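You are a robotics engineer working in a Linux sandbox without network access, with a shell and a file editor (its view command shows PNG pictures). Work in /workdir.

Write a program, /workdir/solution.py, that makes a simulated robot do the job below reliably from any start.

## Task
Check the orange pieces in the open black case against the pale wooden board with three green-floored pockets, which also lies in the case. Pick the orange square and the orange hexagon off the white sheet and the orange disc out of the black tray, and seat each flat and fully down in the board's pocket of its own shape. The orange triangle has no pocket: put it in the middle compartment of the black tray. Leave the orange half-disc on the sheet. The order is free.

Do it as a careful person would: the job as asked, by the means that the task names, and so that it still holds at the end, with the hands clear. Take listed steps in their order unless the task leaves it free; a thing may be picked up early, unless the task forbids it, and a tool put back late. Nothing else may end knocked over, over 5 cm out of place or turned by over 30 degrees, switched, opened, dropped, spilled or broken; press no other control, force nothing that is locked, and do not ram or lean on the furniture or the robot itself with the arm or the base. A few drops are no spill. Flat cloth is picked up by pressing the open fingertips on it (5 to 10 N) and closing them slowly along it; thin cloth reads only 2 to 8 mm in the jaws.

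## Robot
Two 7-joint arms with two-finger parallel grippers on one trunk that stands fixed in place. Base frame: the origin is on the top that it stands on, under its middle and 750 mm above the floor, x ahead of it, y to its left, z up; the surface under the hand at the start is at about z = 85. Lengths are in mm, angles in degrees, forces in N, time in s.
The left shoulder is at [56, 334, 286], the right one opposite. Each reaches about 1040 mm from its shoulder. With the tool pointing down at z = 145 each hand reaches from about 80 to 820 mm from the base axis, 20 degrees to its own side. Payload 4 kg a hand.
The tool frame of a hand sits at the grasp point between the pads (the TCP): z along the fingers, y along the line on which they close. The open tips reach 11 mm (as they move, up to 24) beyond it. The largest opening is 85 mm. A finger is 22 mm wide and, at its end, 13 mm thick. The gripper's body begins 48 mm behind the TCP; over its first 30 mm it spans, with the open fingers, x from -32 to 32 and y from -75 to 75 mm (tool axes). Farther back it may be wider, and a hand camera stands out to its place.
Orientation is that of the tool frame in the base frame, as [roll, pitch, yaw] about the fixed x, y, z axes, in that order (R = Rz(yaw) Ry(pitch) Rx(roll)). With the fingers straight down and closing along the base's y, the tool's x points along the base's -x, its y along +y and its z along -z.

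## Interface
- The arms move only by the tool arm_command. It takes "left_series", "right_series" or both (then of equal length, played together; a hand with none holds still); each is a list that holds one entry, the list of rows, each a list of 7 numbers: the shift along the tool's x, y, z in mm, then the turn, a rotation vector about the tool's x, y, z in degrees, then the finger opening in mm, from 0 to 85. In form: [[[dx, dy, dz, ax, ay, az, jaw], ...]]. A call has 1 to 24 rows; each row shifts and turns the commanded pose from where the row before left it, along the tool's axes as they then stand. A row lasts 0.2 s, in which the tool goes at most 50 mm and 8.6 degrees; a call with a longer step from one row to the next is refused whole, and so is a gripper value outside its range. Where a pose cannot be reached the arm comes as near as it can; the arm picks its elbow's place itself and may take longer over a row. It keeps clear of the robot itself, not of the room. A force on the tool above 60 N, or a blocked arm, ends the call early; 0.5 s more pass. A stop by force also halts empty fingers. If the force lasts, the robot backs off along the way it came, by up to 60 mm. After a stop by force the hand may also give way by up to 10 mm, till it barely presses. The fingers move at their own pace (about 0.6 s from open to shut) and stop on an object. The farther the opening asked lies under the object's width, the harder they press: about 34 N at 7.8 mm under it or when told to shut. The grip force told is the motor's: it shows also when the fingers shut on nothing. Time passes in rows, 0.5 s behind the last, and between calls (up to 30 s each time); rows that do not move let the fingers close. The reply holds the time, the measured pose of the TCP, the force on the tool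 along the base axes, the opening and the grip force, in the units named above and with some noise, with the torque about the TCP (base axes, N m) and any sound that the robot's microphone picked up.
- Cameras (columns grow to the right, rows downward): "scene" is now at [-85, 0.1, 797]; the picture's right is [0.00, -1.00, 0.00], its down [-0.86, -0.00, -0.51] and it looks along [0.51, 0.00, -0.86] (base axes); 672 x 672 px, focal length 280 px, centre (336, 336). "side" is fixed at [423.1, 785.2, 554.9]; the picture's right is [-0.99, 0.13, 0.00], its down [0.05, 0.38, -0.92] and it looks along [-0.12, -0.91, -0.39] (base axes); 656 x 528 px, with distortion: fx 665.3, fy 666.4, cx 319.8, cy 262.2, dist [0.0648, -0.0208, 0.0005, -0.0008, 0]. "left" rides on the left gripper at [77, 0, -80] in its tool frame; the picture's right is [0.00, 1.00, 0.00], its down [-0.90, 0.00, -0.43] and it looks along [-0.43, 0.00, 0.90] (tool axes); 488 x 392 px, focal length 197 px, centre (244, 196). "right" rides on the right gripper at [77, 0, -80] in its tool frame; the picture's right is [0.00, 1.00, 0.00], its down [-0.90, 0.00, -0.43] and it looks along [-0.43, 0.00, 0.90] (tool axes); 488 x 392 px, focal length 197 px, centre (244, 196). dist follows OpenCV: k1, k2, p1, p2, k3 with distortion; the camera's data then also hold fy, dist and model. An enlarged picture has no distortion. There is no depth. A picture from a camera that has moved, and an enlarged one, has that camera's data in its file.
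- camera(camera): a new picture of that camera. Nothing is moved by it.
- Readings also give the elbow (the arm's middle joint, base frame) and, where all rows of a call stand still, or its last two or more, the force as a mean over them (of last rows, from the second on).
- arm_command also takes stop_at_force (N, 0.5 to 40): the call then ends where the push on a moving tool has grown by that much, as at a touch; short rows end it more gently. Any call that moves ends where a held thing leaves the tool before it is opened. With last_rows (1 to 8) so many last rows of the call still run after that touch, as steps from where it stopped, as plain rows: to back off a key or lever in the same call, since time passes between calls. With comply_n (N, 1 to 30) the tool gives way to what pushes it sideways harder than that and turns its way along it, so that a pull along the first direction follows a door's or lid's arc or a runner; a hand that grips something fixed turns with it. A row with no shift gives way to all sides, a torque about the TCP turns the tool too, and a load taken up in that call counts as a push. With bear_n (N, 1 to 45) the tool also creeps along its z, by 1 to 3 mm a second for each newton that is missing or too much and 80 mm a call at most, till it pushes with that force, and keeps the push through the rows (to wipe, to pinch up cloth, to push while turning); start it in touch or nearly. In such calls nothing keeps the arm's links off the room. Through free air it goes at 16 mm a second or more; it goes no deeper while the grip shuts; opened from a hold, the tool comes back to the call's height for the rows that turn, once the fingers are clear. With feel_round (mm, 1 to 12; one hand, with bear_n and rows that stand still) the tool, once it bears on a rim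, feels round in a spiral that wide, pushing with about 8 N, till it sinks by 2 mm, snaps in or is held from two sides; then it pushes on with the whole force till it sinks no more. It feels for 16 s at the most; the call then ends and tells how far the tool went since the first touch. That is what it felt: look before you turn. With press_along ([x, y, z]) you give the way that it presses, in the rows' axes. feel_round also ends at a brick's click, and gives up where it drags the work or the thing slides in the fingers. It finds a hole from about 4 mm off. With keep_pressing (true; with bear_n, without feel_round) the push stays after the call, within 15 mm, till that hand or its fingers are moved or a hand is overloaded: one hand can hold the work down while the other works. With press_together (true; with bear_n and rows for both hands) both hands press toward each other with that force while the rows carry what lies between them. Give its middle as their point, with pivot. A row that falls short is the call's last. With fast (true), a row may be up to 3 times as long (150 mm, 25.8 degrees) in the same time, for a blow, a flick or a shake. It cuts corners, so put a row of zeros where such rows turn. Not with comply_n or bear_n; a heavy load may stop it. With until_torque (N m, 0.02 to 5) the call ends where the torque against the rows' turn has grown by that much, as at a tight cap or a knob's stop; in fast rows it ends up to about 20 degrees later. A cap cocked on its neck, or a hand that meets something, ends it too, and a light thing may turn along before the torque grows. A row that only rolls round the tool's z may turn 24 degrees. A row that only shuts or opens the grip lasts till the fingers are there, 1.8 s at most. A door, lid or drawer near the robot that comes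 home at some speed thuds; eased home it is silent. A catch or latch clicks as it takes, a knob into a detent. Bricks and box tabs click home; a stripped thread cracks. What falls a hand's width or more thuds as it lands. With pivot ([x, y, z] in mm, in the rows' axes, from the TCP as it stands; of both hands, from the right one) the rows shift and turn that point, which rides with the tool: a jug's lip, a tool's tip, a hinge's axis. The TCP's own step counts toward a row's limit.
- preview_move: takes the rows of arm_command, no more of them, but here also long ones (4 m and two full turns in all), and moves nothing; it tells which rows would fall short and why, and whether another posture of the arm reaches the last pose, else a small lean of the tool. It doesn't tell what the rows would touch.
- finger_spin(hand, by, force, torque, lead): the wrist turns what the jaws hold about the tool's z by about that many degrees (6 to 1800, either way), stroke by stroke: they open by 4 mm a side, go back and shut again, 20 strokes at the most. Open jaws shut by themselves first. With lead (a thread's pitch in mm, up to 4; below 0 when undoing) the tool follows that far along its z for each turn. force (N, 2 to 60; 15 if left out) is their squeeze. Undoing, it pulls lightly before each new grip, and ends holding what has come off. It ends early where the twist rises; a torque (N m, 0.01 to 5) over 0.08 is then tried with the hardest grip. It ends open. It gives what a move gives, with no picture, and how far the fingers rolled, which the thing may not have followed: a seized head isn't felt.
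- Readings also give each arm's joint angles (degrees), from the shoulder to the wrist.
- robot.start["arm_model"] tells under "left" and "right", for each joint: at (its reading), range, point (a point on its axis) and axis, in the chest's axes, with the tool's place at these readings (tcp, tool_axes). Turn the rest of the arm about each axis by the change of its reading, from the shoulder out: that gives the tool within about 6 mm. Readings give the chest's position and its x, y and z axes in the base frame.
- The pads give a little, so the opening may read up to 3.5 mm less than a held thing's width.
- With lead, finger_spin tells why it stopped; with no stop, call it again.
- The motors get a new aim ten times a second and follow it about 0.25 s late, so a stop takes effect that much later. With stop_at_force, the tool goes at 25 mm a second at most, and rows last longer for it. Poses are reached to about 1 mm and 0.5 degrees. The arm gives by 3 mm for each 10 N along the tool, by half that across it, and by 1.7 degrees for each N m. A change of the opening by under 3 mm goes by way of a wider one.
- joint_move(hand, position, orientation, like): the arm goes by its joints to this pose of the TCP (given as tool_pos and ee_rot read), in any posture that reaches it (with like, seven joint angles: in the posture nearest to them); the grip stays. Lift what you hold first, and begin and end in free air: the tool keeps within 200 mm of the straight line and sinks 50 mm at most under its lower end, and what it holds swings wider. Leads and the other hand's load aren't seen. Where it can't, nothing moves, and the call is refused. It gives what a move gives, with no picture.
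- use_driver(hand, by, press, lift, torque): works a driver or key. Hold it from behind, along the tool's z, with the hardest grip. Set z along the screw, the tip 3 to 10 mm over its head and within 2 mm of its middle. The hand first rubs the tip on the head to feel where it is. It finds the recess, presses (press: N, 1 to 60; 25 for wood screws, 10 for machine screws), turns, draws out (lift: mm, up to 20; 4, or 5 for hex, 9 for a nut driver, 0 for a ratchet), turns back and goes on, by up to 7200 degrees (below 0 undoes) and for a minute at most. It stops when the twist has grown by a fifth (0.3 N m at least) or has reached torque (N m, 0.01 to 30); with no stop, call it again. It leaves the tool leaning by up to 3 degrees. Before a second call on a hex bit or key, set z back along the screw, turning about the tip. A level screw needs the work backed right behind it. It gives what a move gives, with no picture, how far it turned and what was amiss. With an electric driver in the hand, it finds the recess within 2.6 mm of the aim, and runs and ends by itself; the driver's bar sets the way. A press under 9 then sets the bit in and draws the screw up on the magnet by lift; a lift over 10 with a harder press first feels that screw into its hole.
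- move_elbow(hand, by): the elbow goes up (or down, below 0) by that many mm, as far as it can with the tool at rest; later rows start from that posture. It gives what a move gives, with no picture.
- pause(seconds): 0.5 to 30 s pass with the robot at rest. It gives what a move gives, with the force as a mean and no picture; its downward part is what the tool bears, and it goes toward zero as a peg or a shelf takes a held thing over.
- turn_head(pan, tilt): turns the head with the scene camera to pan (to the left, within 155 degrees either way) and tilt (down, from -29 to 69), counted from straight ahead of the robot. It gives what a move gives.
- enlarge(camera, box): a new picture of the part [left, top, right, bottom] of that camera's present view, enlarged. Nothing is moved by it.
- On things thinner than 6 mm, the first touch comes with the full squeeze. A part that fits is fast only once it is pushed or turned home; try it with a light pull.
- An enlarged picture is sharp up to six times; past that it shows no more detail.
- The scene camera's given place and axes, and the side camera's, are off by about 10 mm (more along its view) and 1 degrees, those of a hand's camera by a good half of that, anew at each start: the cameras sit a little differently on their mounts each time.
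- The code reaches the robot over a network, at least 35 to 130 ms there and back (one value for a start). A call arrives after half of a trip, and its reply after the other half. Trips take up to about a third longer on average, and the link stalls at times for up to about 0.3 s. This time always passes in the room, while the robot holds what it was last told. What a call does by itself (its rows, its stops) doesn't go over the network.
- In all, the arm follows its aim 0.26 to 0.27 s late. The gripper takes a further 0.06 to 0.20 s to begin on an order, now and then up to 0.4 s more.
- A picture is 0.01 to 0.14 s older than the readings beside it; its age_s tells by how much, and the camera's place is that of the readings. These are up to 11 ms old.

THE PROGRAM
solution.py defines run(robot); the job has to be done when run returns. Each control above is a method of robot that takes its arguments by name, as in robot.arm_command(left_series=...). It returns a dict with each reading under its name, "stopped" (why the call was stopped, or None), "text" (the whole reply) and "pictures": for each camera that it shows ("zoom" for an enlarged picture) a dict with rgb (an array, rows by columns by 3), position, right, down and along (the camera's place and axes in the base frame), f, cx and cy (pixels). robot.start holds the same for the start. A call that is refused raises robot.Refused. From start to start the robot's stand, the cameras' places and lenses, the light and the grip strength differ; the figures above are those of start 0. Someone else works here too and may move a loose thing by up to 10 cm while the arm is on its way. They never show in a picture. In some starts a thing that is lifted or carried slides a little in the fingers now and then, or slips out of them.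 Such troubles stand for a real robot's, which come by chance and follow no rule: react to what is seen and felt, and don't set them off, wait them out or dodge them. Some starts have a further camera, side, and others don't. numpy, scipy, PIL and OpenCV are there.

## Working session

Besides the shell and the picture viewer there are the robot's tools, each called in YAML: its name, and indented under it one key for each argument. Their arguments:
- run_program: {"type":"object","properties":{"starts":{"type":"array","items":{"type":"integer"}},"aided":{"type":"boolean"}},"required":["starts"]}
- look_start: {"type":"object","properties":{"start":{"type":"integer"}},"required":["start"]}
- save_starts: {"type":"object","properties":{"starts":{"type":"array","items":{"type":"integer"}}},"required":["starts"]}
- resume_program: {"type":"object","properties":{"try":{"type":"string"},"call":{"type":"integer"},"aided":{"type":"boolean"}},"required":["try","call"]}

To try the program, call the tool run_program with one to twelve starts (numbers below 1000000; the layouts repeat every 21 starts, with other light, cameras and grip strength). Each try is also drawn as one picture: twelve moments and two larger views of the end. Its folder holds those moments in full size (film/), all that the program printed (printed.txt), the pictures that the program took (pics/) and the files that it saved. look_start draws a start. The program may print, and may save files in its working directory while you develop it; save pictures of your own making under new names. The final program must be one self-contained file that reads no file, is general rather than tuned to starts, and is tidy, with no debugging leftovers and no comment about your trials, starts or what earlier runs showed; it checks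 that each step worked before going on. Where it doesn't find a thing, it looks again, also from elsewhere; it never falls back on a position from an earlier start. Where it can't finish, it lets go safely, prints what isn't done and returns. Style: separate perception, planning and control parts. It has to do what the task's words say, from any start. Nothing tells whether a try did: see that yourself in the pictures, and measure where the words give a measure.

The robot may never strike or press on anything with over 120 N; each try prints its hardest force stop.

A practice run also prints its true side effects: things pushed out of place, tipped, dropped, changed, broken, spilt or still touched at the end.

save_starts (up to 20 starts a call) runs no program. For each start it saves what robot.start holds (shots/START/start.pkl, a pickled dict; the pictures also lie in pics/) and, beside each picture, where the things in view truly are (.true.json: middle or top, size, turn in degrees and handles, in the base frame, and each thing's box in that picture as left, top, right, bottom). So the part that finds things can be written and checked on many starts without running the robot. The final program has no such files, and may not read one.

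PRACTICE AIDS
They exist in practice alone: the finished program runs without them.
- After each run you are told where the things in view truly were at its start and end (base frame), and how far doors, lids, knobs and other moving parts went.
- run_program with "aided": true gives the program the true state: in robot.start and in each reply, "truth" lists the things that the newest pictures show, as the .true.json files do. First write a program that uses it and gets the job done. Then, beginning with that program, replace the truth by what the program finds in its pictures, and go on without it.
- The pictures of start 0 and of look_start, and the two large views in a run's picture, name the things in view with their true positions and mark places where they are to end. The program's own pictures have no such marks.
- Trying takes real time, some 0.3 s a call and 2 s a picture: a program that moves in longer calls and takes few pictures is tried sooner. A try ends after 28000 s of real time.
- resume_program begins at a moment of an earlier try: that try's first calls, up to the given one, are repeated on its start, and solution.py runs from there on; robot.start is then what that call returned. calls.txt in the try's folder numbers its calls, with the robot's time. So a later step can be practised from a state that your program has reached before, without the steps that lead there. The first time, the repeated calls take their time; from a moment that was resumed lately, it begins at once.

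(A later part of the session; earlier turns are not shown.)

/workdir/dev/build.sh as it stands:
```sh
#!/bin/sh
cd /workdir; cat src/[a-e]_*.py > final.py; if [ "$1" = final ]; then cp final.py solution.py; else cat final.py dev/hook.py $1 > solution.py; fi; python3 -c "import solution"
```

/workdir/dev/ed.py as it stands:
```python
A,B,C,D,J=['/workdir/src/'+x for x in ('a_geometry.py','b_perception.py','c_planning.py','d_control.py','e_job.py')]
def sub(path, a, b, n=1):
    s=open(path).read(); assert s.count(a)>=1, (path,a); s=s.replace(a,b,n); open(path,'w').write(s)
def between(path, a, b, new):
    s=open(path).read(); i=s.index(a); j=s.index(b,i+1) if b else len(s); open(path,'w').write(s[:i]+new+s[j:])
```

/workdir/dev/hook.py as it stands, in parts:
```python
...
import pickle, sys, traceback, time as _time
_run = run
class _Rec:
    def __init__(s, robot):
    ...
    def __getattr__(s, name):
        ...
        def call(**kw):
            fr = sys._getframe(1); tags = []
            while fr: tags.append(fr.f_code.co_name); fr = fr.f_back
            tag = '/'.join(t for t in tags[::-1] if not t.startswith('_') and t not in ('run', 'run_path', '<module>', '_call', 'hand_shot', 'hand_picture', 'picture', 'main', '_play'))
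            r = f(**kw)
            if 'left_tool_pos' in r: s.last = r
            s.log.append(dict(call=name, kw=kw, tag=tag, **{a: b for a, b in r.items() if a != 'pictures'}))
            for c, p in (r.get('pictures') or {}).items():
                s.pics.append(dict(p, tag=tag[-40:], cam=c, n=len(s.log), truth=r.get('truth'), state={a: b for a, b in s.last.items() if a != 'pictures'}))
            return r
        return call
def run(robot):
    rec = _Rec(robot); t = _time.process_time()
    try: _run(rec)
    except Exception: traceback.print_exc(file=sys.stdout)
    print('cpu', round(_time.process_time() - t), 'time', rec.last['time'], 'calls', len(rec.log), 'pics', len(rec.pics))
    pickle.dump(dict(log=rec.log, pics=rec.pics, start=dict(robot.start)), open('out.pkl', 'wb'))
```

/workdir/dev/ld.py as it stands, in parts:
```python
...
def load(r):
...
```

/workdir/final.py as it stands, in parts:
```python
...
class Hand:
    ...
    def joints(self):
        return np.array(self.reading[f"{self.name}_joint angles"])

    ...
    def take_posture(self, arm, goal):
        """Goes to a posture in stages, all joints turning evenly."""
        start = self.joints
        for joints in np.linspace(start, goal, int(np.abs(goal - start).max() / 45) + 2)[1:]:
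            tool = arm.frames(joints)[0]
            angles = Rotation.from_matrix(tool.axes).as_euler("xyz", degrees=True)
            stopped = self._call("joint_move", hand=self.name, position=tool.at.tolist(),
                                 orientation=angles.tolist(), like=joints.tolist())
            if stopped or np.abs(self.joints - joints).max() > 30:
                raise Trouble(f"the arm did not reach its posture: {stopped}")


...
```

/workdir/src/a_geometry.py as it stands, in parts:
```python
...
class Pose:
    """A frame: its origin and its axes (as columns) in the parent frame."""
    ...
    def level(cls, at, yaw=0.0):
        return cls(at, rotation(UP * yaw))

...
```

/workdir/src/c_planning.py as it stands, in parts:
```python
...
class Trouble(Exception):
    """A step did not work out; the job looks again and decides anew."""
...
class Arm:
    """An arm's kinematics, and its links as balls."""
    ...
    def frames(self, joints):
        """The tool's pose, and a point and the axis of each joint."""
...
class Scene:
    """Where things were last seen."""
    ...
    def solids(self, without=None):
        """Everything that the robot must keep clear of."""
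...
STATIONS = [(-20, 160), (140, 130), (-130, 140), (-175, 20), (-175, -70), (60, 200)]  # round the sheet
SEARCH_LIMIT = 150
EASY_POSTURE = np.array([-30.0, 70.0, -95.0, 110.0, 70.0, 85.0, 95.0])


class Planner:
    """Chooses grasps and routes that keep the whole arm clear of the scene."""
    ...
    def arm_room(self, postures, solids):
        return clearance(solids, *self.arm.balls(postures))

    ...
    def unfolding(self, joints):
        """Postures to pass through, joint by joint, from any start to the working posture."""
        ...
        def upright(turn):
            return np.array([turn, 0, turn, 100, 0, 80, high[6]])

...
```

run_program:
  starts: [3]
  aided: true

```text
start 3: the program ran to its end; ended at 50 s after 16 calls; force stops 0; side effects: none; picture: runs/010_start3/film.png
truly, at the start (base frame, mm): triangle piece middle [510.0, 55.0, 91.0], turned -90.0 degrees; sorting tray middle compartment top [618.0, 2.0, 88.0], turned -90.0 degrees; square piece middle [431.0, 25.0, 91.0], turned -123.0 degrees; shape board square pocket top [279.0, 90.0, 91.0], turned -90.0 degrees; disc piece middle [621.0, 69.0, 92.0], turned -90.0 degrees; shape board disc pocket top [279.0, 20.0, 91.0], turned -90.0 degrees; hexagon piece middle [399.0, -60.0, 91.0], turned -90.0 degrees; shape board hexagon pocket top [279.0, -50.0, 91.0], turned -90.0 degrees; light dimmer middle [472.0, -173.0, 377.0], turned to 0.0 degrees (shut 0.0, open 50.0); dimmer knob middle [489.0, -177.0, 377.0], turned to 180.0 degrees (shut 0.0, open 270.0); focus ring middle [450.0, 0.0, 526.0], turned to 0.0 degrees (shut -60.0, open 60.0); stop button rim middle [289.0, -146.0, 104.0], turned to -0.0 degrees (shut 0.0, open 50.0); emergency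 stop button middle [289.0, -146.0, 104.0], slid to -0.0 (shut 0.0, open 4.0); black thumb screw middle [428.0, -149.0, 104.0], turned to -0.0 degrees (shut 0.0, open 180.0); barrel plug middle [424.0, 272.0, 91.0], turned -93.0 degrees; black supply lead middle [440.0, 326.0, 111.0]
truly, at the end (base frame, mm): triangle piece middle [510.0, 55.0, 91.0], turned -90.0 degrees; sorting tray middle compartment top [618.0, 2.0, 88.0], turned -90.0 degrees; square piece middle [431.0, 25.0, 91.0], turned -123.0 degrees; shape board square pocket top [279.0, 90.0, 91.0], turned -90.0 degrees; disc piece middle [621.0, 69.0, 92.0], turned -90.0 degrees; shape board disc pocket top [279.0, 20.0, 91.0], turned -90.0 degrees; hexagon piece middle [399.0, -60.0, 91.0], turned -90.0 degrees; shape board hexagon pocket top [279.0, -50.0, 91.0], turned -90.0 degrees; light dimmer middle [472.0, -173.0, 377.0], turned to 0.0 degrees (shut 0.0, open 50.0); dimmer knob middle [489.0, -177.0, 377.0], turned to 180.0 degrees (shut 0.0, open 270.0); black supply lead middle [440.0, 326.0, 111.0]; red supply lead middle [435.0, 327.0, 109.0]; ribbon cable middle [471.0, 336.0, 119.0], turned to 0.0 degrees (shut -70.0, open 70.0); focus ring middle [450.0, 0.0, 526.0], turned to 0.0 degrees (shut -60.0, open 60.0); barrel plug middle [424.0, 272.0, 91.0], turned -93.0 degrees; ribbon cable middle [500.0, 371.0, 121.0], turned to 0.0 degrees (shut -70.0, open 70.0)
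truly, parts that move: light dimmer turns from 0 (shut) to 50 (open) degrees: 0 at the start, 0 to 0 on the way, 0 at the end; dimmer knob turns from 0 (shut) to 270 (open) degrees: 180 at the start, 180 to 180 on the way, 180 at the end; focus ring turns from -60 (shut) to 60 (open) degrees: 0 at the start, 0 to 0 on the way, 0 at the end; stop button rim turns from 0 (shut) to 50 (open) degrees: -0 at the start, -0 to -0 on the way, -0 at the end; emergency stop button slides from 0 (shut) to 4 (open) mm: -0 at the start, -0 to -0 on the way, -0 at the end; black thumb screw turns from 0 (shut) to 180 (open) degrees: -0 at the start, -0 to -0 on the way, -0 at the end; ribbon cable turns from -70 (shut) to 70 (open) degrees: 0 at the start, 0 to 0 on the way, 0 at the end; ribbon cable turns from -70 (shut) to 70 (open) degrees: 0 at the start, 0 to 0 on the way, 0 at the end
[ 25   0  25 100   0  80  64] [ 9.3  0.4  9.2 99.5  0.  80.1 63.9] 5.2 [374.3 327.7 342.7]
[-10   4 -10 100   0  80  64] [ -5.7   3.7  -5.5 100.3  -0.3  79.8  64.4] 6.9 [370.6 328.9 320.6]
[-45   4 -45 100   0  80  64] [-45.5   4.1 -45.6  99.9   0.2  80.1  64. ] 9.4 [363.7 327.5 327.6]
[ -5  -4  -5 100   0  80  64] [-8.4 -3.8 -8.3 99.8 -0.2 80.2 64.1] 12.0 [363.9 327.9 363.8]
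[ 35  -4  35 100   0  80  64] [ 32.   -4.   32.1 100.   -0.2  79.9  64. ] 14.7 [372.3 329.1 360.9]
[ 75  -4  75 100   0  80  64] [75.8 -3.6 76.2 99.9 -0.3 80.1 64.4] 17.2 [380.3 324.  348.5]
[115  -4 115 100   0  80  64] [108.2  -5.  106.6 100.2   1.1  79.8  62.1] 19.5 [381.6 315.  334.1]
[ 45   0  45 100   0  80  64] [47.9  0.2 48.2 99.8 -0.2 80.3 64.3] 23.3 [378.5 325.1 342.9]
[-25   0 -25 100   0  80  64] [ 9.800e+00 -8.000e-01  9.500e+00  1.008e+02  1.000e-01  8.020e+01
  6.370e+01] 27.1 [364.7 327.4 342.4]
[100   0 100 100   0  80  64] [80.3  0.8 80.5 99.9 -0.9 80.2 64.2] 31.6 [381.  314.5 342.2]
[-30   0 -30 100   0  80  64] [ 16.   -1.1  15.4 101.    0.2  80.3  63.3] 37.3 [363.6 326.9 343.1]
[  0   0   0 100   0  60  64] [ 15.4  -0.5  15.  100.5   0.5  59.9  63.5] 39.2 [475.6 327.9 360.7]
[ 30   0  30 100   0  80  64] [14.8  0.4 14.7 99.6 -0.1 80.  63.9] 41.0 [375.6 327.3 342.5]
[-60   8 -60 100   0  80  64] [-58.6   8.1 -58.8  99.9   0.2  80.1  63.8] 45.2 [363.1 328.3 321.5]
[-30   8 -30 100   0  80  64] [-28.5   7.9 -28.1 100.   -0.5  80.1  64.4] 47.4 [368.2 329.2 305.6]
[  0   8   0 100   0  80  64] [ -0.3   8.   -0.3 100.    0.   79.9  64. ] 49.5 [374.6 328.9 298.8]
```

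```bash
cd /workdir && python3 - <<'EOF'
import sys; sys.path.insert(0,'/workdir/dev')
from ed import *
sub(C,'return np.array([turn, 0, turn, 100, 0, 80, high[6]])','return np.array([turn, LEAST_BEND, turn, 97, 0, 78, high[6]])')
sub(C,'SEARCH_LIMIT = 150\n','SEARCH_LIMIT = 150\nLEAST_BEND = 5.0  # of the shoulder: when it is straight, two joints share an axis and their angles are loose\n')
sub(D,'''            tool = arm.frames(joints)[0]
''','''            joints[Arm.SHOULDER] = np.copysign(max(abs(joints[Arm.SHOULDER]), LEAST_BEND), joints[Arm.SHOULDER])
            tool = arm.frames(joints)[0]
''')
sub(D,'''            if stopped or np.abs(self.joints - joints).max() > 30:
                raise Trouble(f"the arm did not reach its posture: {stopped}")''','''            if stopped or np.abs(self.joints - joints).max() > 30:
                raise Trouble(f"the arm did not reach its posture ({stopped or 'it took another'})")''')
EOF
dev/build.sh; cd dev; cat > t15.py <<'EOF'
from ld import *
import json
for s in range(20):
    st=pickle.load(open(f'../shots/{s}/start.pkl','rb'))
    S={0:(450,0),1:(400,50),2:(400,0)}[s%3 if s<14 else 2]
    arm=Arm(st,'left'); sc=Scene(Pose.level((*S,88)),Pose.level((S[0]-171,S[1]+20,94.7))); pl=Planner(arm,sc)
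    q=np.array(st['left_joint angles']); way=pl.unfolding(q)
    passed=np.vstack([np.linspace(a,b,16) for a,b in zip([q,*way],way)])
    print(s,q,len(way),round(pl.arm_room([q],sc.solids())),round(pl.arm_room(passed,sc.solids())),way[-1])
EOF
python3 t15.py
```

```text
0 [-42.9  34.  -97.4  93.3  33.7  91.4 125. ] 1 60 60 [ -30.46   59.23 -102.82   90.42   47.76   95.25   61.95]
1 [119.3 -22.7  82.   98.5  22.6  85.2 140. ] 3 60 60 [ -41.91   57.64 -107.88  100.54   43.78   93.5    62.06]
2 [ -2.2  16.  -36.4  79.5   9.4  87.5 146.5] 1 60 46 [ -33.62   57.89 -107.1    99.09   45.12   92.62   55.6 ]
3 [ 24.6  -0.4  -4.2  92.2   0.   88.2 151.2] 3 60 60 [ -30.5    59.19 -102.83   90.41   47.72   95.26   61.96]
4 [ 87.9 -11.7  50.7  96.6   9.1  90.9 142.3] 3 60 60 [ -41.89   57.64 -107.89  100.55   43.77   93.51   62.03]
5 [ 10.2   5.5 -25.6  86.9   2.4  88.1 144.2] 2 43 43 [ -33.63   57.91 -107.12   99.12   45.13   92.61   55.57]
6 [ 22.7   0.2  -6.5  94.7   0.   85.1 150.7] 3 60 60 [ -30.53   59.2  -102.86   90.47   47.72   95.26   61.95]
7 [  24.3   20.5   49.5   78.6  -15.4   87.8 -156.1] 1 60 60 [ -41.9    57.64 -107.9   100.49   43.76   93.55   62.08]
8 [-13.   11.5 -40.1  86.1   7.4  85.1 152.8] 1 60 60 [ -33.62   57.88 -107.09   99.08   45.11   92.61   55.6 ]
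9 [-18.8  15.4 -49.6  93.7  12.   76.5 147.4] 1 60 60 [ -30.47   59.22 -102.84   90.4    47.74   95.27   61.95]
10 [-44.2  26.2 -75.1  84.   25.3  88.9 150.2] 1 60 60 [ -41.87   57.65 -107.9   100.52   43.78   93.54   62.02]
11 [-37.4  29.9 -76.3  79.4  29.   92.5 144.5] 1 60 60 [ -33.64   57.89 -107.09   99.12   45.12   92.58   55.58]
12 [  5.   11.4 -19.5  91.3   3.9  78.  155.1] 1 60 48 [ -30.48   59.22 -102.82   90.44   47.74   95.25   61.94]
13 [-41.2  20.5 -79.   91.9  20.2  84.4 140.9] 1 60 60 [ -41.93   57.65 -107.9   100.57   43.77   93.51   62.05]
14 [-40.9  29.7 -91.7  89.9  29.8  90.8 129.4] 1 60 60 [ -33.6    57.89 -107.1    99.1    45.12   92.61   55.57]
15 [ -0.7  14.8 -32.4  82.5   7.9  85.  148.5] 1 60 51 [ -33.64   57.88 -107.1    99.07   45.11   92.63   55.62]
16 [  0.7  15.  -31.   82.7   7.7  84.3 148.4] 1 60 49 [ -33.63   57.88 -107.11   99.1    45.12   92.61   55.58]
17 [-36.4  29.1 -85.8  91.2  29.   86.8 129.5] 1 60 60 [ -33.63   57.9  -107.11   99.12   45.13   92.6    55.56]
18 [-26.9  20.4 -64.3  93.5  18.8  77.9 140.1] 1 60 60 [ -33.63   57.9  -107.11   99.1    45.12   92.62   55.6 ]
19 [-10.5  15.4 -43.5  85.3  10.7  83.5 146.8] 1 60 60 [ -33.62   57.9  -107.09   99.08   45.13   92.62   55.6 ]
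```

run_program:
  starts: [1,3,4,7]
  aided: true

```text
start 1: the program ran to its end; ended at 323 s after 192 calls; force stops 0; side effects: none; picture: runs/011_start1/film.png
truly, at the start (base frame, mm): triangle piece middle [459.0, 105.0, 91.0], turned -90.0 degrees; sorting tray middle compartment top [568.0, 52.0, 88.0], turned -90.0 degrees; square piece middle [381.0, 75.0, 91.0], turned -123.0 degrees; shape board square pocket top [229.0, 140.0, 91.0], turned -90.0 degrees; disc piece middle [571.0, 119.0, 92.0], turned -90.0 degrees; shape board disc pocket top [229.0, 70.0, 91.0], turned -90.0 degrees; hexagon piece middle [349.0, -10.0, 91.0], turned -90.0 degrees; shape board hexagon pocket top [229.0, 0.0, 91.0], turned -90.0 degrees; dimmer knob middle [439.0, -127.0, 377.0], turned to 180.0 degrees (shut 0.0, open 270.0); light dimmer middle [422.0, -123.0, 377.0], turned to 0.0 degrees (shut 0.0, open 50.0); case monitor middle [708.0, 127.0, 318.0], turned to -0.0 degrees (shut 0.0, open 24.0); black supply lead middle [390.0, 376.0, 111.0]; barrel plug middle [374.0, 322.0, 91.0], turned -93.0 degrees; ribbon cable middle [421.0, 386.0, 119.0], turned to 0.0 degrees (shut -70.0, open 70.0); red supply lead middle [385.0, 377.0, 109.0]; focus ring middle [400.0, 50.0, 526.0], turned to 0.0 degrees (shut -60.0, open 60.0)
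truly, at the end (base frame, mm): triangle piece middle [569.0, 44.0, 92.0], turned -89.0 degrees; sorting tray middle compartment top [569.0, 52.0, 88.0], turned -90.0 degrees; square piece middle [229.0, 140.0, 94.0], turned 180.0 degrees; shape board square pocket top [229.0, 140.0, 91.0], turned -90.0 degrees; disc piece middle [229.0, 68.0, 94.0], turned -32.0 degrees; shape board disc pocket top [229.0, 70.0, 91.0], turned -90.0 degrees; hexagon piece middle [229.0, 0.0, 94.0], turned -90.0 degrees; shape board hexagon pocket top [228.0, 0.0, 91.0], turned -90.0 degrees; barrel plug middle [374.0, 322.0, 91.0], turned -93.0 degrees; ribbon cable middle [428.0, 330.0, 92.0], turned to 0.0 degrees (shut -70.0, open 70.0); black supply lead middle [390.0, 376.0, 111.0]; red supply lead middle [385.0, 377.0, 109.0]; ribbon cable middle [421.0, 386.0, 119.0], turned to 0.0 degrees (shut -70.0, open 70.0); ribbon cable middle [435.0, 376.0, 107.0], turned to -0.0 degrees (shut -70.0, open 70.0); dimmer knob middle [439.0, -127.0, 377.0], turned to 180.0 degrees (shut 0.0, open 270.0); light dimmer middle [422.0, -123.0, 377.0], turned to 0.0 degrees (shut 0.0, open 50.0)
truly, parts that move: dimmer knob turns from 0 (shut) to 270 (open) degrees: 180 at the start, 180 to 180 on the way, 180 at the end; light dimmer turns from 0 (shut) to 50 (open) degrees: 0 at the start, 0 to 0 on the way, 0 at the end; case monitor turns from 0 (shut) to 24 (open) degrees: -0 at the start, -0 to -0 on the way, -0 at the end; ribbon cable turns from -70 (shut) to 70 (open) degrees: 0 at the start, 0 to 0 on the way, 0 at the end; focus ring turns from -60 (shut) to 60 (open) degrees: 0 at the start, 0 to 0 on the way, 0 at the end; ribbon cable turns from -70 (shut) to 70 (open) degrees: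 0 at the start, 0 to 0 on the way, 0 at the end; ribbon cable turns from -70 (shut) to 70 (open) degrees: 0 at the start, 0 to 0 on the way, 0 at the end; ribbon cable turns from -70 (shut) to 70 (open) degrees: -0 at the start, -0 to -0 on the way, -0 at the end
.7 118.4  93.9] 9.48 0.0 False
  square [318.6 111.7  93.5] 57.83 3.33 False
  half-disc [437.5  25.5  93.7] 127.49 0.0 False
  triangle [459.2 109.2  93.7] 90.29 0.0 False
  hexagon [349.7  -9.6  93.8] 0.88 0.0 False
inspected [318.6 111.7  93.5] 3 ['square']
  square [318.9 112.1  93.8] 57.31 0.0 False
GRASP square 237.31 -10 0 10
   look square [318.7 112.   93.8] 57.24 0.01 1.0
   floor 88.89 88.1 [1.  1.6 2.5]
   gap 41.6 41.0 [0.2, 1.0, 0.2] [ 1.   1.4 -0.1]
   look square [319.3 113.1 105.6] 57.32 0.68 1.0
   look square [228.1 140.7 108.3] 0.53 0.4 0.65
board [228.9  70.4  95.6] 0.27 0.78
   look square [228.2 139.7  99.2] 0.17 0.26 0.91
   down True [0.4 0.7 1.3] -1.22
   look square [228.5 139.9  96.9] 0.08 0.0 1.0
GRASP hexagon 330.88 -15 0 10
   look hexagon [349.5 -10.3  93.7] 0.49 0.03 1.0
   floor 88.89 88.27 [0.2 0.1 2. ]
   gap 38.0 38.0 [-0.7, 0.4, -0.5] [-0.  -0.1  0.8]
   look hexagon [349.1 -10.5 105.1] 0.52 0.46 1.0
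   look hexagon [229.4   2.  109.5] 2.73 1.26 0.72
board [228.4  69.5  95.6] 0.3 0.48
   look hexagon [227.9  -1.3 100.8] -1.84 0.77 1.0
   down True [ 0.8  0.1 -0.2] -0.24
   look hexagon [229.5  -0.4 100.3] 0.56 0.58 0.97
   down True [-0.8  0.2  0.2] -1.03
   look hexagon [228.5   0.1  96.7] 0.47 0.06 1.0
GRASP triangle 240.29 -10 0 10
   look triangle [459.3 108.1  93.7] 90.35 0.0 1.0
   floor 88.89 88.1 [-0.5  1.1  1.9]
   gap 31.9 31.65 [0.0, 0.0, 0.3] [-0.3  1.   0.8]
   look triangle [459.7 107.4 105.9] 91.17 0.12 1.0
   look triangle [567.   51.7 118.8] 91.59 0.29 1.0
   look triangle [568.2  50.1  94. ] 91.41 0.54 1.0
   down True [-0.3  1.1 -0.1] -13.46
   look triangle [568.1  50.3  93.9] 91.86 0.0 1.0
GRASP disc 270.85 0 2 7
   look disc [571.2 118.8  93.9] 44.52 0.02 0.83
   floor 88.89 89.0 [-1.7  0.2  1. ]
   gap 40.8 41.05 [-0.1, 0.3, 0.5] [-0.2 -0.3 -0.1]
   look disc [568.7 117.9 130.6] 46.97 0.97 1.03
   look disc [228.2  71.  109.9] 105.96 0.68 0.74
board [228.8  69.9  95.6] 0.21 0.7
   look disc [228.5  68.7  98.5] 104.81 0.82 0.76
   down True [0.4 1.1 2.3] -0.71
   look disc [229.4  68.1  96.8] 86.05 0.01 1.0
board [228.7  69.8  95.6] 0.25 0.92
sheet [398.8  47.2  88.9] 0.54 1.0
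tray [568.7  51.2 117.9] 0.52
  half-disc [437.   23.9  93.8] 127.43 0.0 False
  triangle [568.6  49.6  93.9] 91.84 0.0 True
  hexagon [229.    0.   96.8] 0.32 0.0 True
  disc [229.3  68.3  96.8] 17.67 0.0 True
  square [228.4 139.5  96.7] -0.1 0.0 True
Done: all four pieces are in place.
cpu 44 time 323.0 calls 192 pics 49

start 3: the program ran to its end; ended at 251 s after 149 calls; force stops 0; side effects: none; picture: runs/011_start3/film.png
truly, at the start (base frame, mm): triangle piece middle [510.0, 55.0, 91.0], turned -90.0 degrees; sorting tray middle compartment top [618.0, 2.0, 88.0], turned -90.0 degrees; square piece middle [431.0, 25.0, 91.0], turned -123.0 degrees; shape board square pocket top [279.0, 90.0, 91.0], turned -90.0 degrees; disc piece middle [621.0, 69.0, 92.0], turned -90.0 degrees; shape board disc pocket top [279.0, 20.0, 91.0], turned -90.0 degrees; hexagon piece middle [399.0, -60.0, 91.0], turned -90.0 degrees; shape board hexagon pocket top [279.0, -50.0, 91.0], turned -90.0 degrees; light dimmer middle [472.0, -173.0, 377.0], turned to 0.0 degrees (shut 0.0, open 50.0); dimmer knob middle [489.0, -177.0, 377.0], turned to 180.0 degrees (shut 0.0, open 270.0); focus ring middle [450.0, 0.0, 526.0], turned to 0.0 degrees (shut -60.0, open 60.0); stop button rim middle [289.0, -146.0, 104.0], turned to -0.0 degrees (shut 0.0, open 50.0); emergency stop button middle [289.0, -146.0, 104.0], slid to -0.0 (shut 0.0, open 4.0); black thumb screw middle [428.0, -149.0, 104.0], turned to -0.0 degrees (shut 0.0, open 180.0); barrel plug middle [424.0, 272.0, 91.0], turned -93.0 degrees; black supply lead middle [440.0, 326.0, 111.0]
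truly, at the end (base frame, mm): triangle piece middle [616.0, -4.0, 92.0], turned -87.0 degrees; sorting tray middle compartment top [617.0, 3.0, 88.0], turned -90.0 degrees; square piece middle [279.0, 89.0, 94.0], turned 180.0 degrees; shape board square pocket top [279.0, 90.0, 91.0], turned -90.0 degrees; disc piece middle [280.0, 20.0, 94.0], turned -32.0 degrees; shape board disc pocket top [279.0, 20.0, 91.0], turned -90.0 degrees; hexagon piece middle [279.0, -50.0, 94.0], turned -90.0 degrees; shape board hexagon pocket top [279.0, -50.0, 91.0], turned -90.0 degrees; barrel plug middle [424.0, 272.0, 91.0], turned -93.0 degrees; ribbon cable middle [478.0, 280.0, 92.0], turned to 0.0 degrees (shut -70.0, open 70.0); black supply lead middle [440.0, 326.0, 111.0]; red supply lead middle [435.0, 327.0, 109.0]; ribbon cable middle [471.0, 336.0, 119.0], turned to 0.0 degrees (shut -70.0, open 70.0); ribbon cable middle [486.0, 326.0, 107.0], turned to -0.0 degrees (shut -70.0, open 70.0); ribbon cable middle [500.0, 371.0, 121.0], turned to 0.0 degrees (shut -70.0, open 70.0); white sheet middle [449.0, 0.0, 87.0], turned -90.0 degrees
truly, parts that move: light dimmer turns from 0 (shut) to 50 (open) degrees: 0 at the start, 0 to 0 on the way, 0 at the end; dimmer knob turns from 0 (shut) to 270 (open) degrees: 180 at the start, 180 to 180 on the way, 180 at the end; focus ring turns from -60 (shut) to 60 (open) degrees: 0 at the start, 0 to 0 on the way, 0 at the end; stop button rim turns from 0 (shut) to 50 (open) degrees: -0 at the start, -0 to -0 on the way, -0 at the end; emergency stop button slides from 0 (shut) to 4 (open) mm: -0 at the start, -0 to -0 on the way, -0 at the end; black thumb screw turns from 0 (shut) to 180 (open) degrees: -0 at the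 start, -0 to -0 on the way, -0 at the end; ribbon cable turns from -70 (shut) to 70 (open) degrees: 0 at the start, 0 to 0 on the way, 0 at the end; ribbon cable turns from -70 (shut) to 70 (open) degrees: -0 at the start, -0 to -0 on the way, -0 at the end
9.9  94.2] -0.03 [1.  1.  1.  1.  1.  0.9 1. ]
board [278.6  19.7  94.1] -0.02 1.0
sheet [449.6  -0.6  87.4] 0.13 1.0
tray [617.6   0.6 116.4] 0.47
  half-disc [487.5 -24.4  92.3] 127.01 0.0 False
  square [431.1  24.5  92.3] 56.99 0.0 False
  triangle [510.   59.6  92.4] 90.08 0.0 False
  disc [621.   68.3  92.4] 0.97 0.0 False
  hexagon [399.5 -60.5  92.3] 0.14 0.0 False
GRASP square 236.99 -20 0 10
   look square [430.9  24.5  92.4] 57.09 0.02 1.0
   floor 87.42 87.89 [-0.3 -0.7  1. ]
   gap 41.2 41.0 [0.7, -0.4, 0.6] [-0.2 -0.6  0.5]
   look square [431.4  25.  104.8] 57.3 0.14 1.0
   look square [279.   89.3 107.8] -0.17 0.19 0.87
board [278.6  19.7  94.1] -0.01 0.84
   look square [278.9  88.9  99. ] -0.16 0.34 1.0
   down True [-0.1  0.8  0.2] -1.1
   look square [278.7  88.7  95.5] -0.12 0.02 1.0
GRASP hexagon 330.14 -20 0 10
   look hexagon [399.6 -60.2  92.2] 0.14 0.01 1.0
   floor 87.42 88.09 [0.4 0.7 0.7]
   gap 38.0 38.0 [-0.4, -0.3, -0.2] [ 0.5 -0.6 -0.1]
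   look hexagon [398.7 -59.9 104.2] -0.17 0.5 1.0
   look hexagon [279.2 -50.6 107.9] 0.28 0.86 0.88
board [279.   19.5  94.1] -0.11 0.49
   look hexagon [279.6 -51.6  97.5] 0.03 0.2 1.0
   down True [-0.8  0.9  1.9] -0.38
   look hexagon [279.2 -50.6  95.3] -0.48 0.03 1.0
GRASP triangle 240.08 -10 0 10
   look triangle [509.8  59.7  92.4] 90.02 0.01 1.0
   floor 87.42 88.05 [-0.9 -0.1  0.5]
   gap 31.9 31.65 [-0.2, -0.3, 0.5] [-1.1  0.1 -0.5]
   look triangle [510.2  58.3 103.6] 90.2 0.3 1.0
   look triangle [616.9   2.   95.7] 90.43 0.41 1.0
   look triangle [618.5  -0.4  92.8] 90.55 0.48 1.0
   down True [-1.   1.2 -0.3] -13.53
   look triangle [617.1   1.1  92.4] 93.18 0.01 1.0
GRASP disc 270.47 0 2 7
   look disc [621.1  68.8  92.4] -0.57 0.01 0.83
   floor 87.42 89.2 [ 0.4 -0.  -0.7]
   gap 40.7 41.04 [1.0, 0.6, -0.1] [ 1.3 -1.2 -0.2]
   look disc [620.3  70.2 125.9] 1.19 1.03 0.97
   look disc [279.5  18.1 106.8] 63.53 0.85 0.72
board [279.   20.   94.1] -0.09 0.72
   look disc [278.9  20.2  97. ] 62.99 0.96 0.89
   down True [-0.  -0.3  2.3] -1.62
   look disc [279.6  19.5  95.4] 60.92 0.0 1.0
board [278.8  19.6  94.1] -0.0 0.93
sheet [449.4  -0.4  87.4] 0.2 1.0
tray [617.1   1.8 116.4] 0.47
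  triangle [615.9   0.7  92.4] 93.47 0.0 True
  hexagon [279.3 -50.8  95.5] -0.26 0.0 True
  disc [279.6  19.4  95.5] 1.97 0.0 True
  square [278.9  88.5  95.5] -0.11 0.0 True
  half-disc [487.4 -24.3  92.3] 127.07 0.0 False
Done: all four pieces are in place.
cpu 35 time 250.7 calls 149 pics 40

start 4: the program ran to its end; ended at 274 s after 164 calls; force stops 0; side effects: none; picture: runs/011_start4/film.png
truly, at the start (base frame, mm): triangle piece middle [460.0, 105.0, 91.0], turned -90.0 degrees; sorting tray middle compartment top [568.0, 52.0, 88.0], turned -90.0 degrees; square piece middle [381.0, 75.0, 91.0], turned -123.0 degrees; shape board square pocket top [229.0, 140.0, 91.0], turned -90.0 degrees; disc piece middle [571.0, 119.0, 92.0], turned -90.0 degrees; shape board disc pocket top [229.0, 70.0, 91.0], turned -90.0 degrees; hexagon piece middle [349.0, -10.0, 91.0], turned -90.0 degrees; shape board hexagon pocket top [229.0, 0.0, 91.0], turned -90.0 degrees; dimmer knob middle [439.0, -127.0, 377.0], turned to 180.0 degrees (shut 0.0, open 270.0); light dimmer middle [422.0, -123.0, 377.0], turned to 0.0 degrees (shut 0.0, open 50.0); focus ring middle [400.0, 50.0, 526.0], turned to 0.0 degrees (shut -60.0, open 60.0); black thumb screw middle [378.0, -99.0, 104.0], turned to -0.0 degrees (shut 0.0, open 180.0); case monitor middle [708.0, 126.0, 318.0], turned to -0.0 degrees (shut 0.0, open 24.0); semicircle piece middle [437.0, 26.0, 91.0], turned 37.0 degrees; black sorting tray middle [568.0, 52.0, 101.0], turned -90.0 degrees; barrel plug middle [374.0, 322.0, 91.0], turned -93.0 degrees
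truly, at the end (base frame, mm): triangle piece middle [567.0, 49.0, 92.0], turned -86.0 degrees; sorting tray middle compartment top [568.0, 52.0, 88.0], turned -90.0 degrees; square piece middle [230.0, 140.0, 94.0], turned 179.0 degrees; shape board square pocket top [229.0, 140.0, 91.0], turned -90.0 degrees; disc piece middle [230.0, 69.0, 94.0], turned -32.0 degrees; shape board disc pocket top [229.0, 70.0, 91.0], turned -90.0 degrees; hexagon piece middle [228.0, 0.0, 94.0], turned -90.0 degrees; shape board hexagon pocket top [229.0, 0.0, 91.0], turned -90.0 degrees; barrel plug middle [374.0, 322.0, 91.0], turned -93.0 degrees; ribbon cable middle [428.0, 330.0, 92.0], turned to 0.0 degrees (shut -70.0, open 70.0); black supply lead middle [390.0, 376.0, 111.0]; red supply lead middle [385.0, 377.0, 109.0]; ribbon cable middle [421.0, 386.0, 119.0], turned to 0.0 degrees (shut -70.0, open 70.0); ribbon cable middle [436.0, 376.0, 107.0], turned to -0.0 degrees (shut -70.0, open 70.0); light dimmer middle [422.0, -123.0, 377.0], turned to 0.0 degrees (shut 0.0, open 50.0); ribbon cable middle [450.0, 421.0, 121.0], turned to 0.0 degrees (shut -70.0, open 70.0)
truly, parts that move: dimmer knob turns from 0 (shut) to 270 (open) degrees: 180 at the start, 180 to 180 on the way, 180 at the end; light dimmer turns from 0 (shut) to 50 (open) degrees: 0 at the start, 0 to 0 on the way, 0 at the end; focus ring turns from -60 (shut) to 60 (open) degrees: 0 at the start, 0 to 0 on the way, 0 at the end; black thumb screw turns from 0 (shut) to 180 (open) degrees: -0 at the start, -0 to -0 on the way, -0 at the end; case monitor turns from 0 (shut) to 24 (open) degrees: -0 at the start, -0 to -0 on the way, -0 at the end; ribbon cable turns from -70 (shut) to 70 (open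) degrees: 0 at the start, 0 to 0 on the way, 0 at the end; ribbon cable turns from -70 (shut) to 70 (open) degrees: 0 at the start, 0 to 0 on the way, 0 at the end; ribbon cable turns from -70 (shut) to 70 (open) degrees: -0 at the start, -0 to -0 on the way, -0 at the end
-0.8 0.0 False
  square [380.6  75.   93.1] 56.59 2.25 False
  hexagon [348.7 -10.1  92.8] -0.22 0.0 False
  triangle [459.7 109.9  92.9] 89.67 0.0 False
  half-disc [436.9  26.2  92.9] 126.82 0.0 False
inspected [380.6  75.   93.1] 2 ['square']
  square [380.3  74.9  92.8] 56.87 0.0 False
GRASP square 236.87 -20 0 10
   look square [380.5  75.1  92.9] 56.82 0.01 1.0
   floor 87.91 87.95 [-0.1  0.6  1.6]
   gap 40.9 41.0 [0.1, 1.0, -0.3] [ 0.1 -0.6 -0.9]
   look square [379.3  73.9 104. ] 56.88 0.85 1.0
   look square [230.7 140.3 108.1] 0.13 0.48 0.93
board [228.2  70.   94.6] -0.18 0.84
   look square [228.  140.1  98.5] -0.53 0.36 1.0
   down True [-0.  -0.7  1.2] -1.43
   look square [229.  140.5  96.1] -0.6 0.03 1.0
GRASP hexagon 329.78 -20 0 10
   look hexagon [349.5 -10.   92.8] -0.12 0.01 1.0
   floor 87.91 88.14 [0.3 1.4 1.2]
   gap 38.0 38.0 [-0.1, 0.1, 2.5] [ 0.2  1.  -0. ]
   look hexagon [349.4 -10.5 104.7] 0.09 0.69 1.0
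   look hexagon [228.8   1.2 107.2] -0.49 0.62 0.84
board [228.9  70.   94.6] -0.2 0.4
   look hexagon [228.3   0.4  97.6] 0.19 1.81 1.0
   down True [ 0.5 -0.1  1.9] -1.26
   look hexagon [228.3  -0.1  95.9] -0.21 0.01 1.0
GRASP triangle 239.67 -10 0 10
   look triangle [459.4 109.6  92.9] 89.92 0.01 1.0
   floor 87.91 87.86 [0.3 0.  1.2]
   gap 31.7 31.65 [-0.3, 0.4, 0.2] [ 0.3 -0.8 -0.2]
   look triangle [458.5 109.7 103.9] 89.93 0.16 1.0
   look triangle [567.5  51.7 100. ] 90.29 0.62 1.0
   look triangle [567.1  52.2  93.7] 90.41 0.27 1.0
   down True [-0.6 -0.7 -0.8] -15.34
   look triangle [566.5  54.4  92.9] 94.26 0.01 1.0
GRASP disc 270.31 0 2 7
   look disc [570.8 119.4  92.9] 0.05 0.01 0.9
   floor 87.91 89.06 [-0.1  0.1  0. ]
   gap 40.9 41.01 [0.6, -0.4, -0.7] [-0.1  0.2 -0.2]
   look disc [568.8 119.4 127. ] 0.02 0.2 1.03
   look disc [229.9  72.2 106.3] 58.85 0.38 0.69
board [228.6  70.2  94.6] -0.25 0.64
   look disc [228.1  71.9  97.5] 60.06 0.31 0.97
   down True [ 0.4 -1.6  2.1] -0.11
   look disc [228.8  69.   97.6] 64.32 0.2 0.89
   down True [-0.4  0.7  2. ] -0.6
   look disc [229.6  68.8  95.9] 55.39 0.01 1.0
board [228.3  70.1  94.6] -0.23 0.67
sheet [399.   49.5  87.9] 0.06 1.0
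tray [566.9  52.1 116.9] 0.31
  triangle [565.8  54.1  92.9] 94.62 0.0 True
  hexagon [227.8   0.1  95.9] -0.24 0.0 True
  disc [229.2  69.1  95.9] 12.33 0.0 True
  square [229.1 140.5  95.8] -0.76 0.01 True
  half-disc [436.5  25.9  94.3] 128.39 5.13 False
Done: all four pieces are in place.
cpu 36 time 273.9 calls 164 pics 42

start 7: the program ran to its end; ended at 256 s after 156 calls; force stops 0; side effects: none; picture: runs/011_start7/film.png
truly, at the start (base frame, mm): triangle piece middle [460.0, 105.0, 91.0], turned -90.0 degrees; sorting tray middle compartment top [568.0, 52.0, 88.0], turned -90.0 degrees; square piece middle [381.0, 75.0, 91.0], turned -123.0 degrees; shape board square pocket top [229.0, 140.0, 91.0], turned -90.0 degrees; disc piece middle [571.0, 119.0, 92.0], turned -90.0 degrees; shape board disc pocket top [229.0, 70.0, 91.0], turned -90.0 degrees; hexagon piece middle [349.0, -10.0, 91.0], turned -90.0 degrees; shape board hexagon pocket top [229.0, 0.0, 91.0], turned -90.0 degrees; dimmer knob middle [439.0, -127.0, 377.0], turned to 180.0 degrees (shut 0.0, open 270.0); light dimmer middle [422.0, -123.0, 377.0], turned to 0.0 degrees (shut 0.0, open 50.0); ribbon cable middle [450.0, 421.0, 121.0], turned to 0.0 degrees (shut -70.0, open 70.0); ribbon cable middle [421.0, 386.0, 119.0], turned to 0.0 degrees (shut -70.0, open 70.0); ribbon cable middle [436.0, 376.0, 107.0], turned to -0.0 degrees (shut -70.0, open 70.0); black supply lead middle [390.0, 376.0, 111.0]; red supply lead middle [385.0, 377.0, 109.0]; ribbon cable middle [428.0, 330.0, 92.0], turned to 0.0 degrees (shut -70.0, open 70.0)
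truly, at the end (base frame, mm): triangle piece middle [568.0, 47.0, 92.0], turned -86.0 degrees; sorting tray middle compartment top [568.0, 52.0, 88.0], turned -90.0 degrees; square piece middle [229.0, 141.0, 94.0], turned -180.0 degrees; shape board square pocket top [229.0, 140.0, 91.0], turned -90.0 degrees; disc piece middle [229.0, 69.0, 94.0], turned -32.0 degrees; shape board disc pocket top [229.0, 70.0, 91.0], turned -90.0 degrees; hexagon piece middle [228.0, 0.0, 94.0], turned -89.0 degrees; shape board hexagon pocket top [229.0, 0.0, 91.0], turned -90.0 degrees; barrel plug middle [374.0, 322.0, 91.0], turned -93.0 degrees; ribbon cable middle [428.0, 330.0, 92.0], turned to 0.0 degrees (shut -70.0, open 70.0); black supply lead middle [390.0, 376.0, 111.0]; red supply lead middle [385.0, 377.0, 109.0]; ribbon cable middle [421.0, 386.0, 119.0], turned to 0.0 degrees (shut -70.0, open 70.0); ribbon cable middle [436.0, 376.0, 107.0], turned to -0.0 degrees (shut -70.0, open 70.0); dimmer knob middle [439.0, -127.0, 377.0], turned to 180.0 degrees (shut 0.0, open 270.0); ribbon cable middle [450.0, 421.0, 121.0], turned to 0.0 degrees (shut -70.0, open 70.0)
truly, parts that move: dimmer knob turns from 0 (shut) to 270 (open) degrees: 180 at the start, 180 to 180 on the way, 180 at the end; light dimmer turns from 0 (shut) to 50 (open) degrees: 0 at the start, 0 to 0 on the way, 0 at the end; ribbon cable turns from -70 (shut) to 70 (open) degrees: 0 at the start, 0 to 0 on the way, 0 at the end; ribbon cable turns from -70 (shut) to 70 (open) degrees: 0 at the start, 0 to 0 on the way, 0 at the end; ribbon cable turns from -70 (shut) to 70 (open) degrees: -0 at the start, -0 to -0 on the way, -0 at the end; ribbon cable turns from -70 (shut) to 70 (open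) degrees: 0 at the start, 0 to 0 on the way, 0 at the end; carrying handle turns from 0 (shut) to 90 (open) degrees: -0 at the start, -0 to -0 on the way, -0 at the end; right latch lever turns from 0 (shut) to 110 (open) degrees: -0 at the start, -0 to -0 on the way, -0 at the end
-0.1 -0. ] [230.   69.9  94.5] -0.07 [1. 1. 1. 1. 1. 1.]
board [228.9  69.7  94.4] -0.07 1.0
sheet [399.8  49.5  87.7] 0.11 0.95
tray [567.8  51.3 116.7] 0.45
  half-disc [437.9  25.7  92.5] 126.88 0.0 False
  disc [571.5 118.4  92.7] -3.42 0.0 False
  hexagon [349.6 -10.5  92.5] -0.29 0.0 False
  square [381.3  74.6  92.4] 57.0 0.0 False
  triangle [460.2 109.6  92.7] 90.12 0.0 False
GRASP square 237.0 -20 0 10
   look square [381.2  74.5  92.5] 57.01 0.0 1.0
   floor 87.66 88.01 [-0.1  0.2  1.2]
   gap 41.1 41.0 [0.3, 0.9, 1.2] [-0.3 -0.  -0.3]
   look square [381.   74.1 104.8] 56.91 0.21 1.0
   look square [230.  139.7 106.4] 0.05 0.77 0.89
board [228.6  69.8  94.4] -0.08 0.82
   look square [228.9 140.1  98.5] 0.07 0.28 1.0
   down True [-0.2 -0.5  1. ] -1.6
   look square [229.1 140.   95.8] 0.03 0.04 1.0
GRASP hexagon 329.71 -20 0 10
   look hexagon [350.  -10.2  92.5] 0.05 0.02 1.0
   floor 87.66 87.98 [-0.1  0.   1. ]
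   gap 38.0 38.0 [-0.1, -0.7, 0.4] [-0.3  0.1 -0.1]
   look hexagon [350.1 -10.  104.5] -0.25 1.08 1.0
   look hexagon [227.4   1.3 108. ] -0.78 0.72 0.81
board [229.2  69.9  94.4] -0.08 0.48
   look hexagon [228.2   0.2  98.4] 0.91 1.5 0.97
   down True [0.6 0.1 0.5] -0.71
   look hexagon [228.2   0.1  95.5] 0.85 0.03 1.0
GRASP triangle 240.12 -10 0 10
   look triangle [459.5 109.6  92.6] 89.93 0.01 1.0
   floor 87.66 87.96 [-0.3  0.6  0.8]
   gap 31.7 31.65 [-0.2, 0.1, 0.4] [-0.3  0.6 -0.4]
   look triangle [460.5 108.7 104.1] 89.94 0.29 1.0
   look triangle [566.8  51.4  97.3] 89.9 0.5 1.0
   look triangle [568.1  50.5  93.5] 90.3 0.7 1.0
   down True [ 0.1  0.8 -0.8] -13.8
   look triangle [567.3  52.7  92.7] 94.39 0.01 1.0
GRASP disc 270.45 0 2 7
   look disc [571.1 118.9  92.7] -6.37 0.01 0.88
   floor 87.66 89.18 [ 0.6  0.1 -0.4]
   gap 40.9 41.03 [-0.4, 0.6, 0.4] [ 0.5  0.3 -0.2]
   look disc [567.7 118.5 127.6] 1.36 0.1 1.06
   look disc [230.   69.9 107.9] 61.51 0.16 0.72
board [228.9  69.9  94.4] -0.08 0.64
   look disc [228.2  69.7  97.2] 61.73 0.29 0.89
   down True [0.8 0.1 2.2] -1.11
   look disc [228.9  69.2  95.5] 15.58 0.04 1.0
board [228.9  69.8  94.4] -0.1 0.94
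sheet [399.7  49.7  87.7] 0.06 0.95
tray [567.8  51.3 116.7] 0.45
  triangle [567.3  52.2  92.7] 94.5 0.0 True
  hexagon [228.1   0.2  95.7] 0.72 0.0 True
  disc [228.9  69.1  95.7] 8.77 0.0 True
  square [229.4 139.9  95.6] 0.1 0.0 True
  half-disc [437.7  25.9  92.5] 126.97 0.0 False
Done: all four pieces are in place.
cpu 34 time 255.6 calls 156 pics 39
```

```bash
cd /workdir && head -12 runs/011_start1/printed.txt; ls runs/011_start1 runs/011_start1/film; python3 - <<'EOF'
import sys; sys.path.insert(0,'/workdir/dev')
from ed import *
s=open('dev/hook.py').read()
s=s.replace("def run(robot):\n","""_notes=[]; _print=print
def print(*a, **k):
    _notes.append(' '.join(map(str,a))); _print(*a, **k)
def note(*items):
    with np.printoptions(precision=1, suppress=True, linewidth=200):
        _notes.append('  '+' '.join(str(round(item, 2) if isinstance(item, float) else item) for item in items))
def run(robot):
""").replace("    pickle.dump(","    open('notes.txt','w').write('\\n'.join(_notes)+'\\n')\n    pickle.dump(")
s=s.replace("r = f(**kw)\n","r = f(**kw)\n            if name == 'enlarge': _notes.append(f'      [call {len(s.log)+1} pic {len(s.pics)}]') if 0 else None; _cur[:] = [len(s.log)+1, len(s.pics)]\n").replace("_run = run\n","_run = run; _cur = [0, 0]\n").replace("_notes.append('  '+","_notes.append(f'{_cur[0]:3d}/{_cur[1]:<3d} '+")
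open('dev/hook.py','w').write(s)
EOF
dev/build.sh
```

```text
sheet [409.4  44.5  88. ] 0.0 0.0
cal [ 4.9 -2.9  6.8 -0.   0.2 -0.   0. ] [229.3  69.   95.8] 0.32 [1. 1. 1. 1. 1.]
board [228.8  69.7  95.6] 0.31 0.96
sheet [399.5  50.1  88.9] 0.52 1.0
tray [567.5  51.2 117.9] 0.85
  disc [570.5 118.7  93.9] -4.13 0.0 False
  hexagon [349.9  -9.8  93.8] 0.16 0.0 False
  square [380.8  75.   96.2] 57.88 5.76 False
  half-disc [437.2  25.9  93.8] 127.32 0.0 False
  triangle [459.  109.4  93.8] 90.35 0.01 False
inspected [380.8  75.   96.2] 2 ['square']
  square [381.2  74.9  93.9] 57.36 0.0 False
runs/011_start1:
calls.txt
film
film.png
out.pkl
pics
printed.txt
solution.py

runs/011_start1/film:
00_0s.png
01_12s.png
02_39s.png
03_59s.png
04_80s.png
05_106s.png
06_128s.png
07_159s.png
08_188s.png
09_222s.png
10_281s.png
11_323s.png
```

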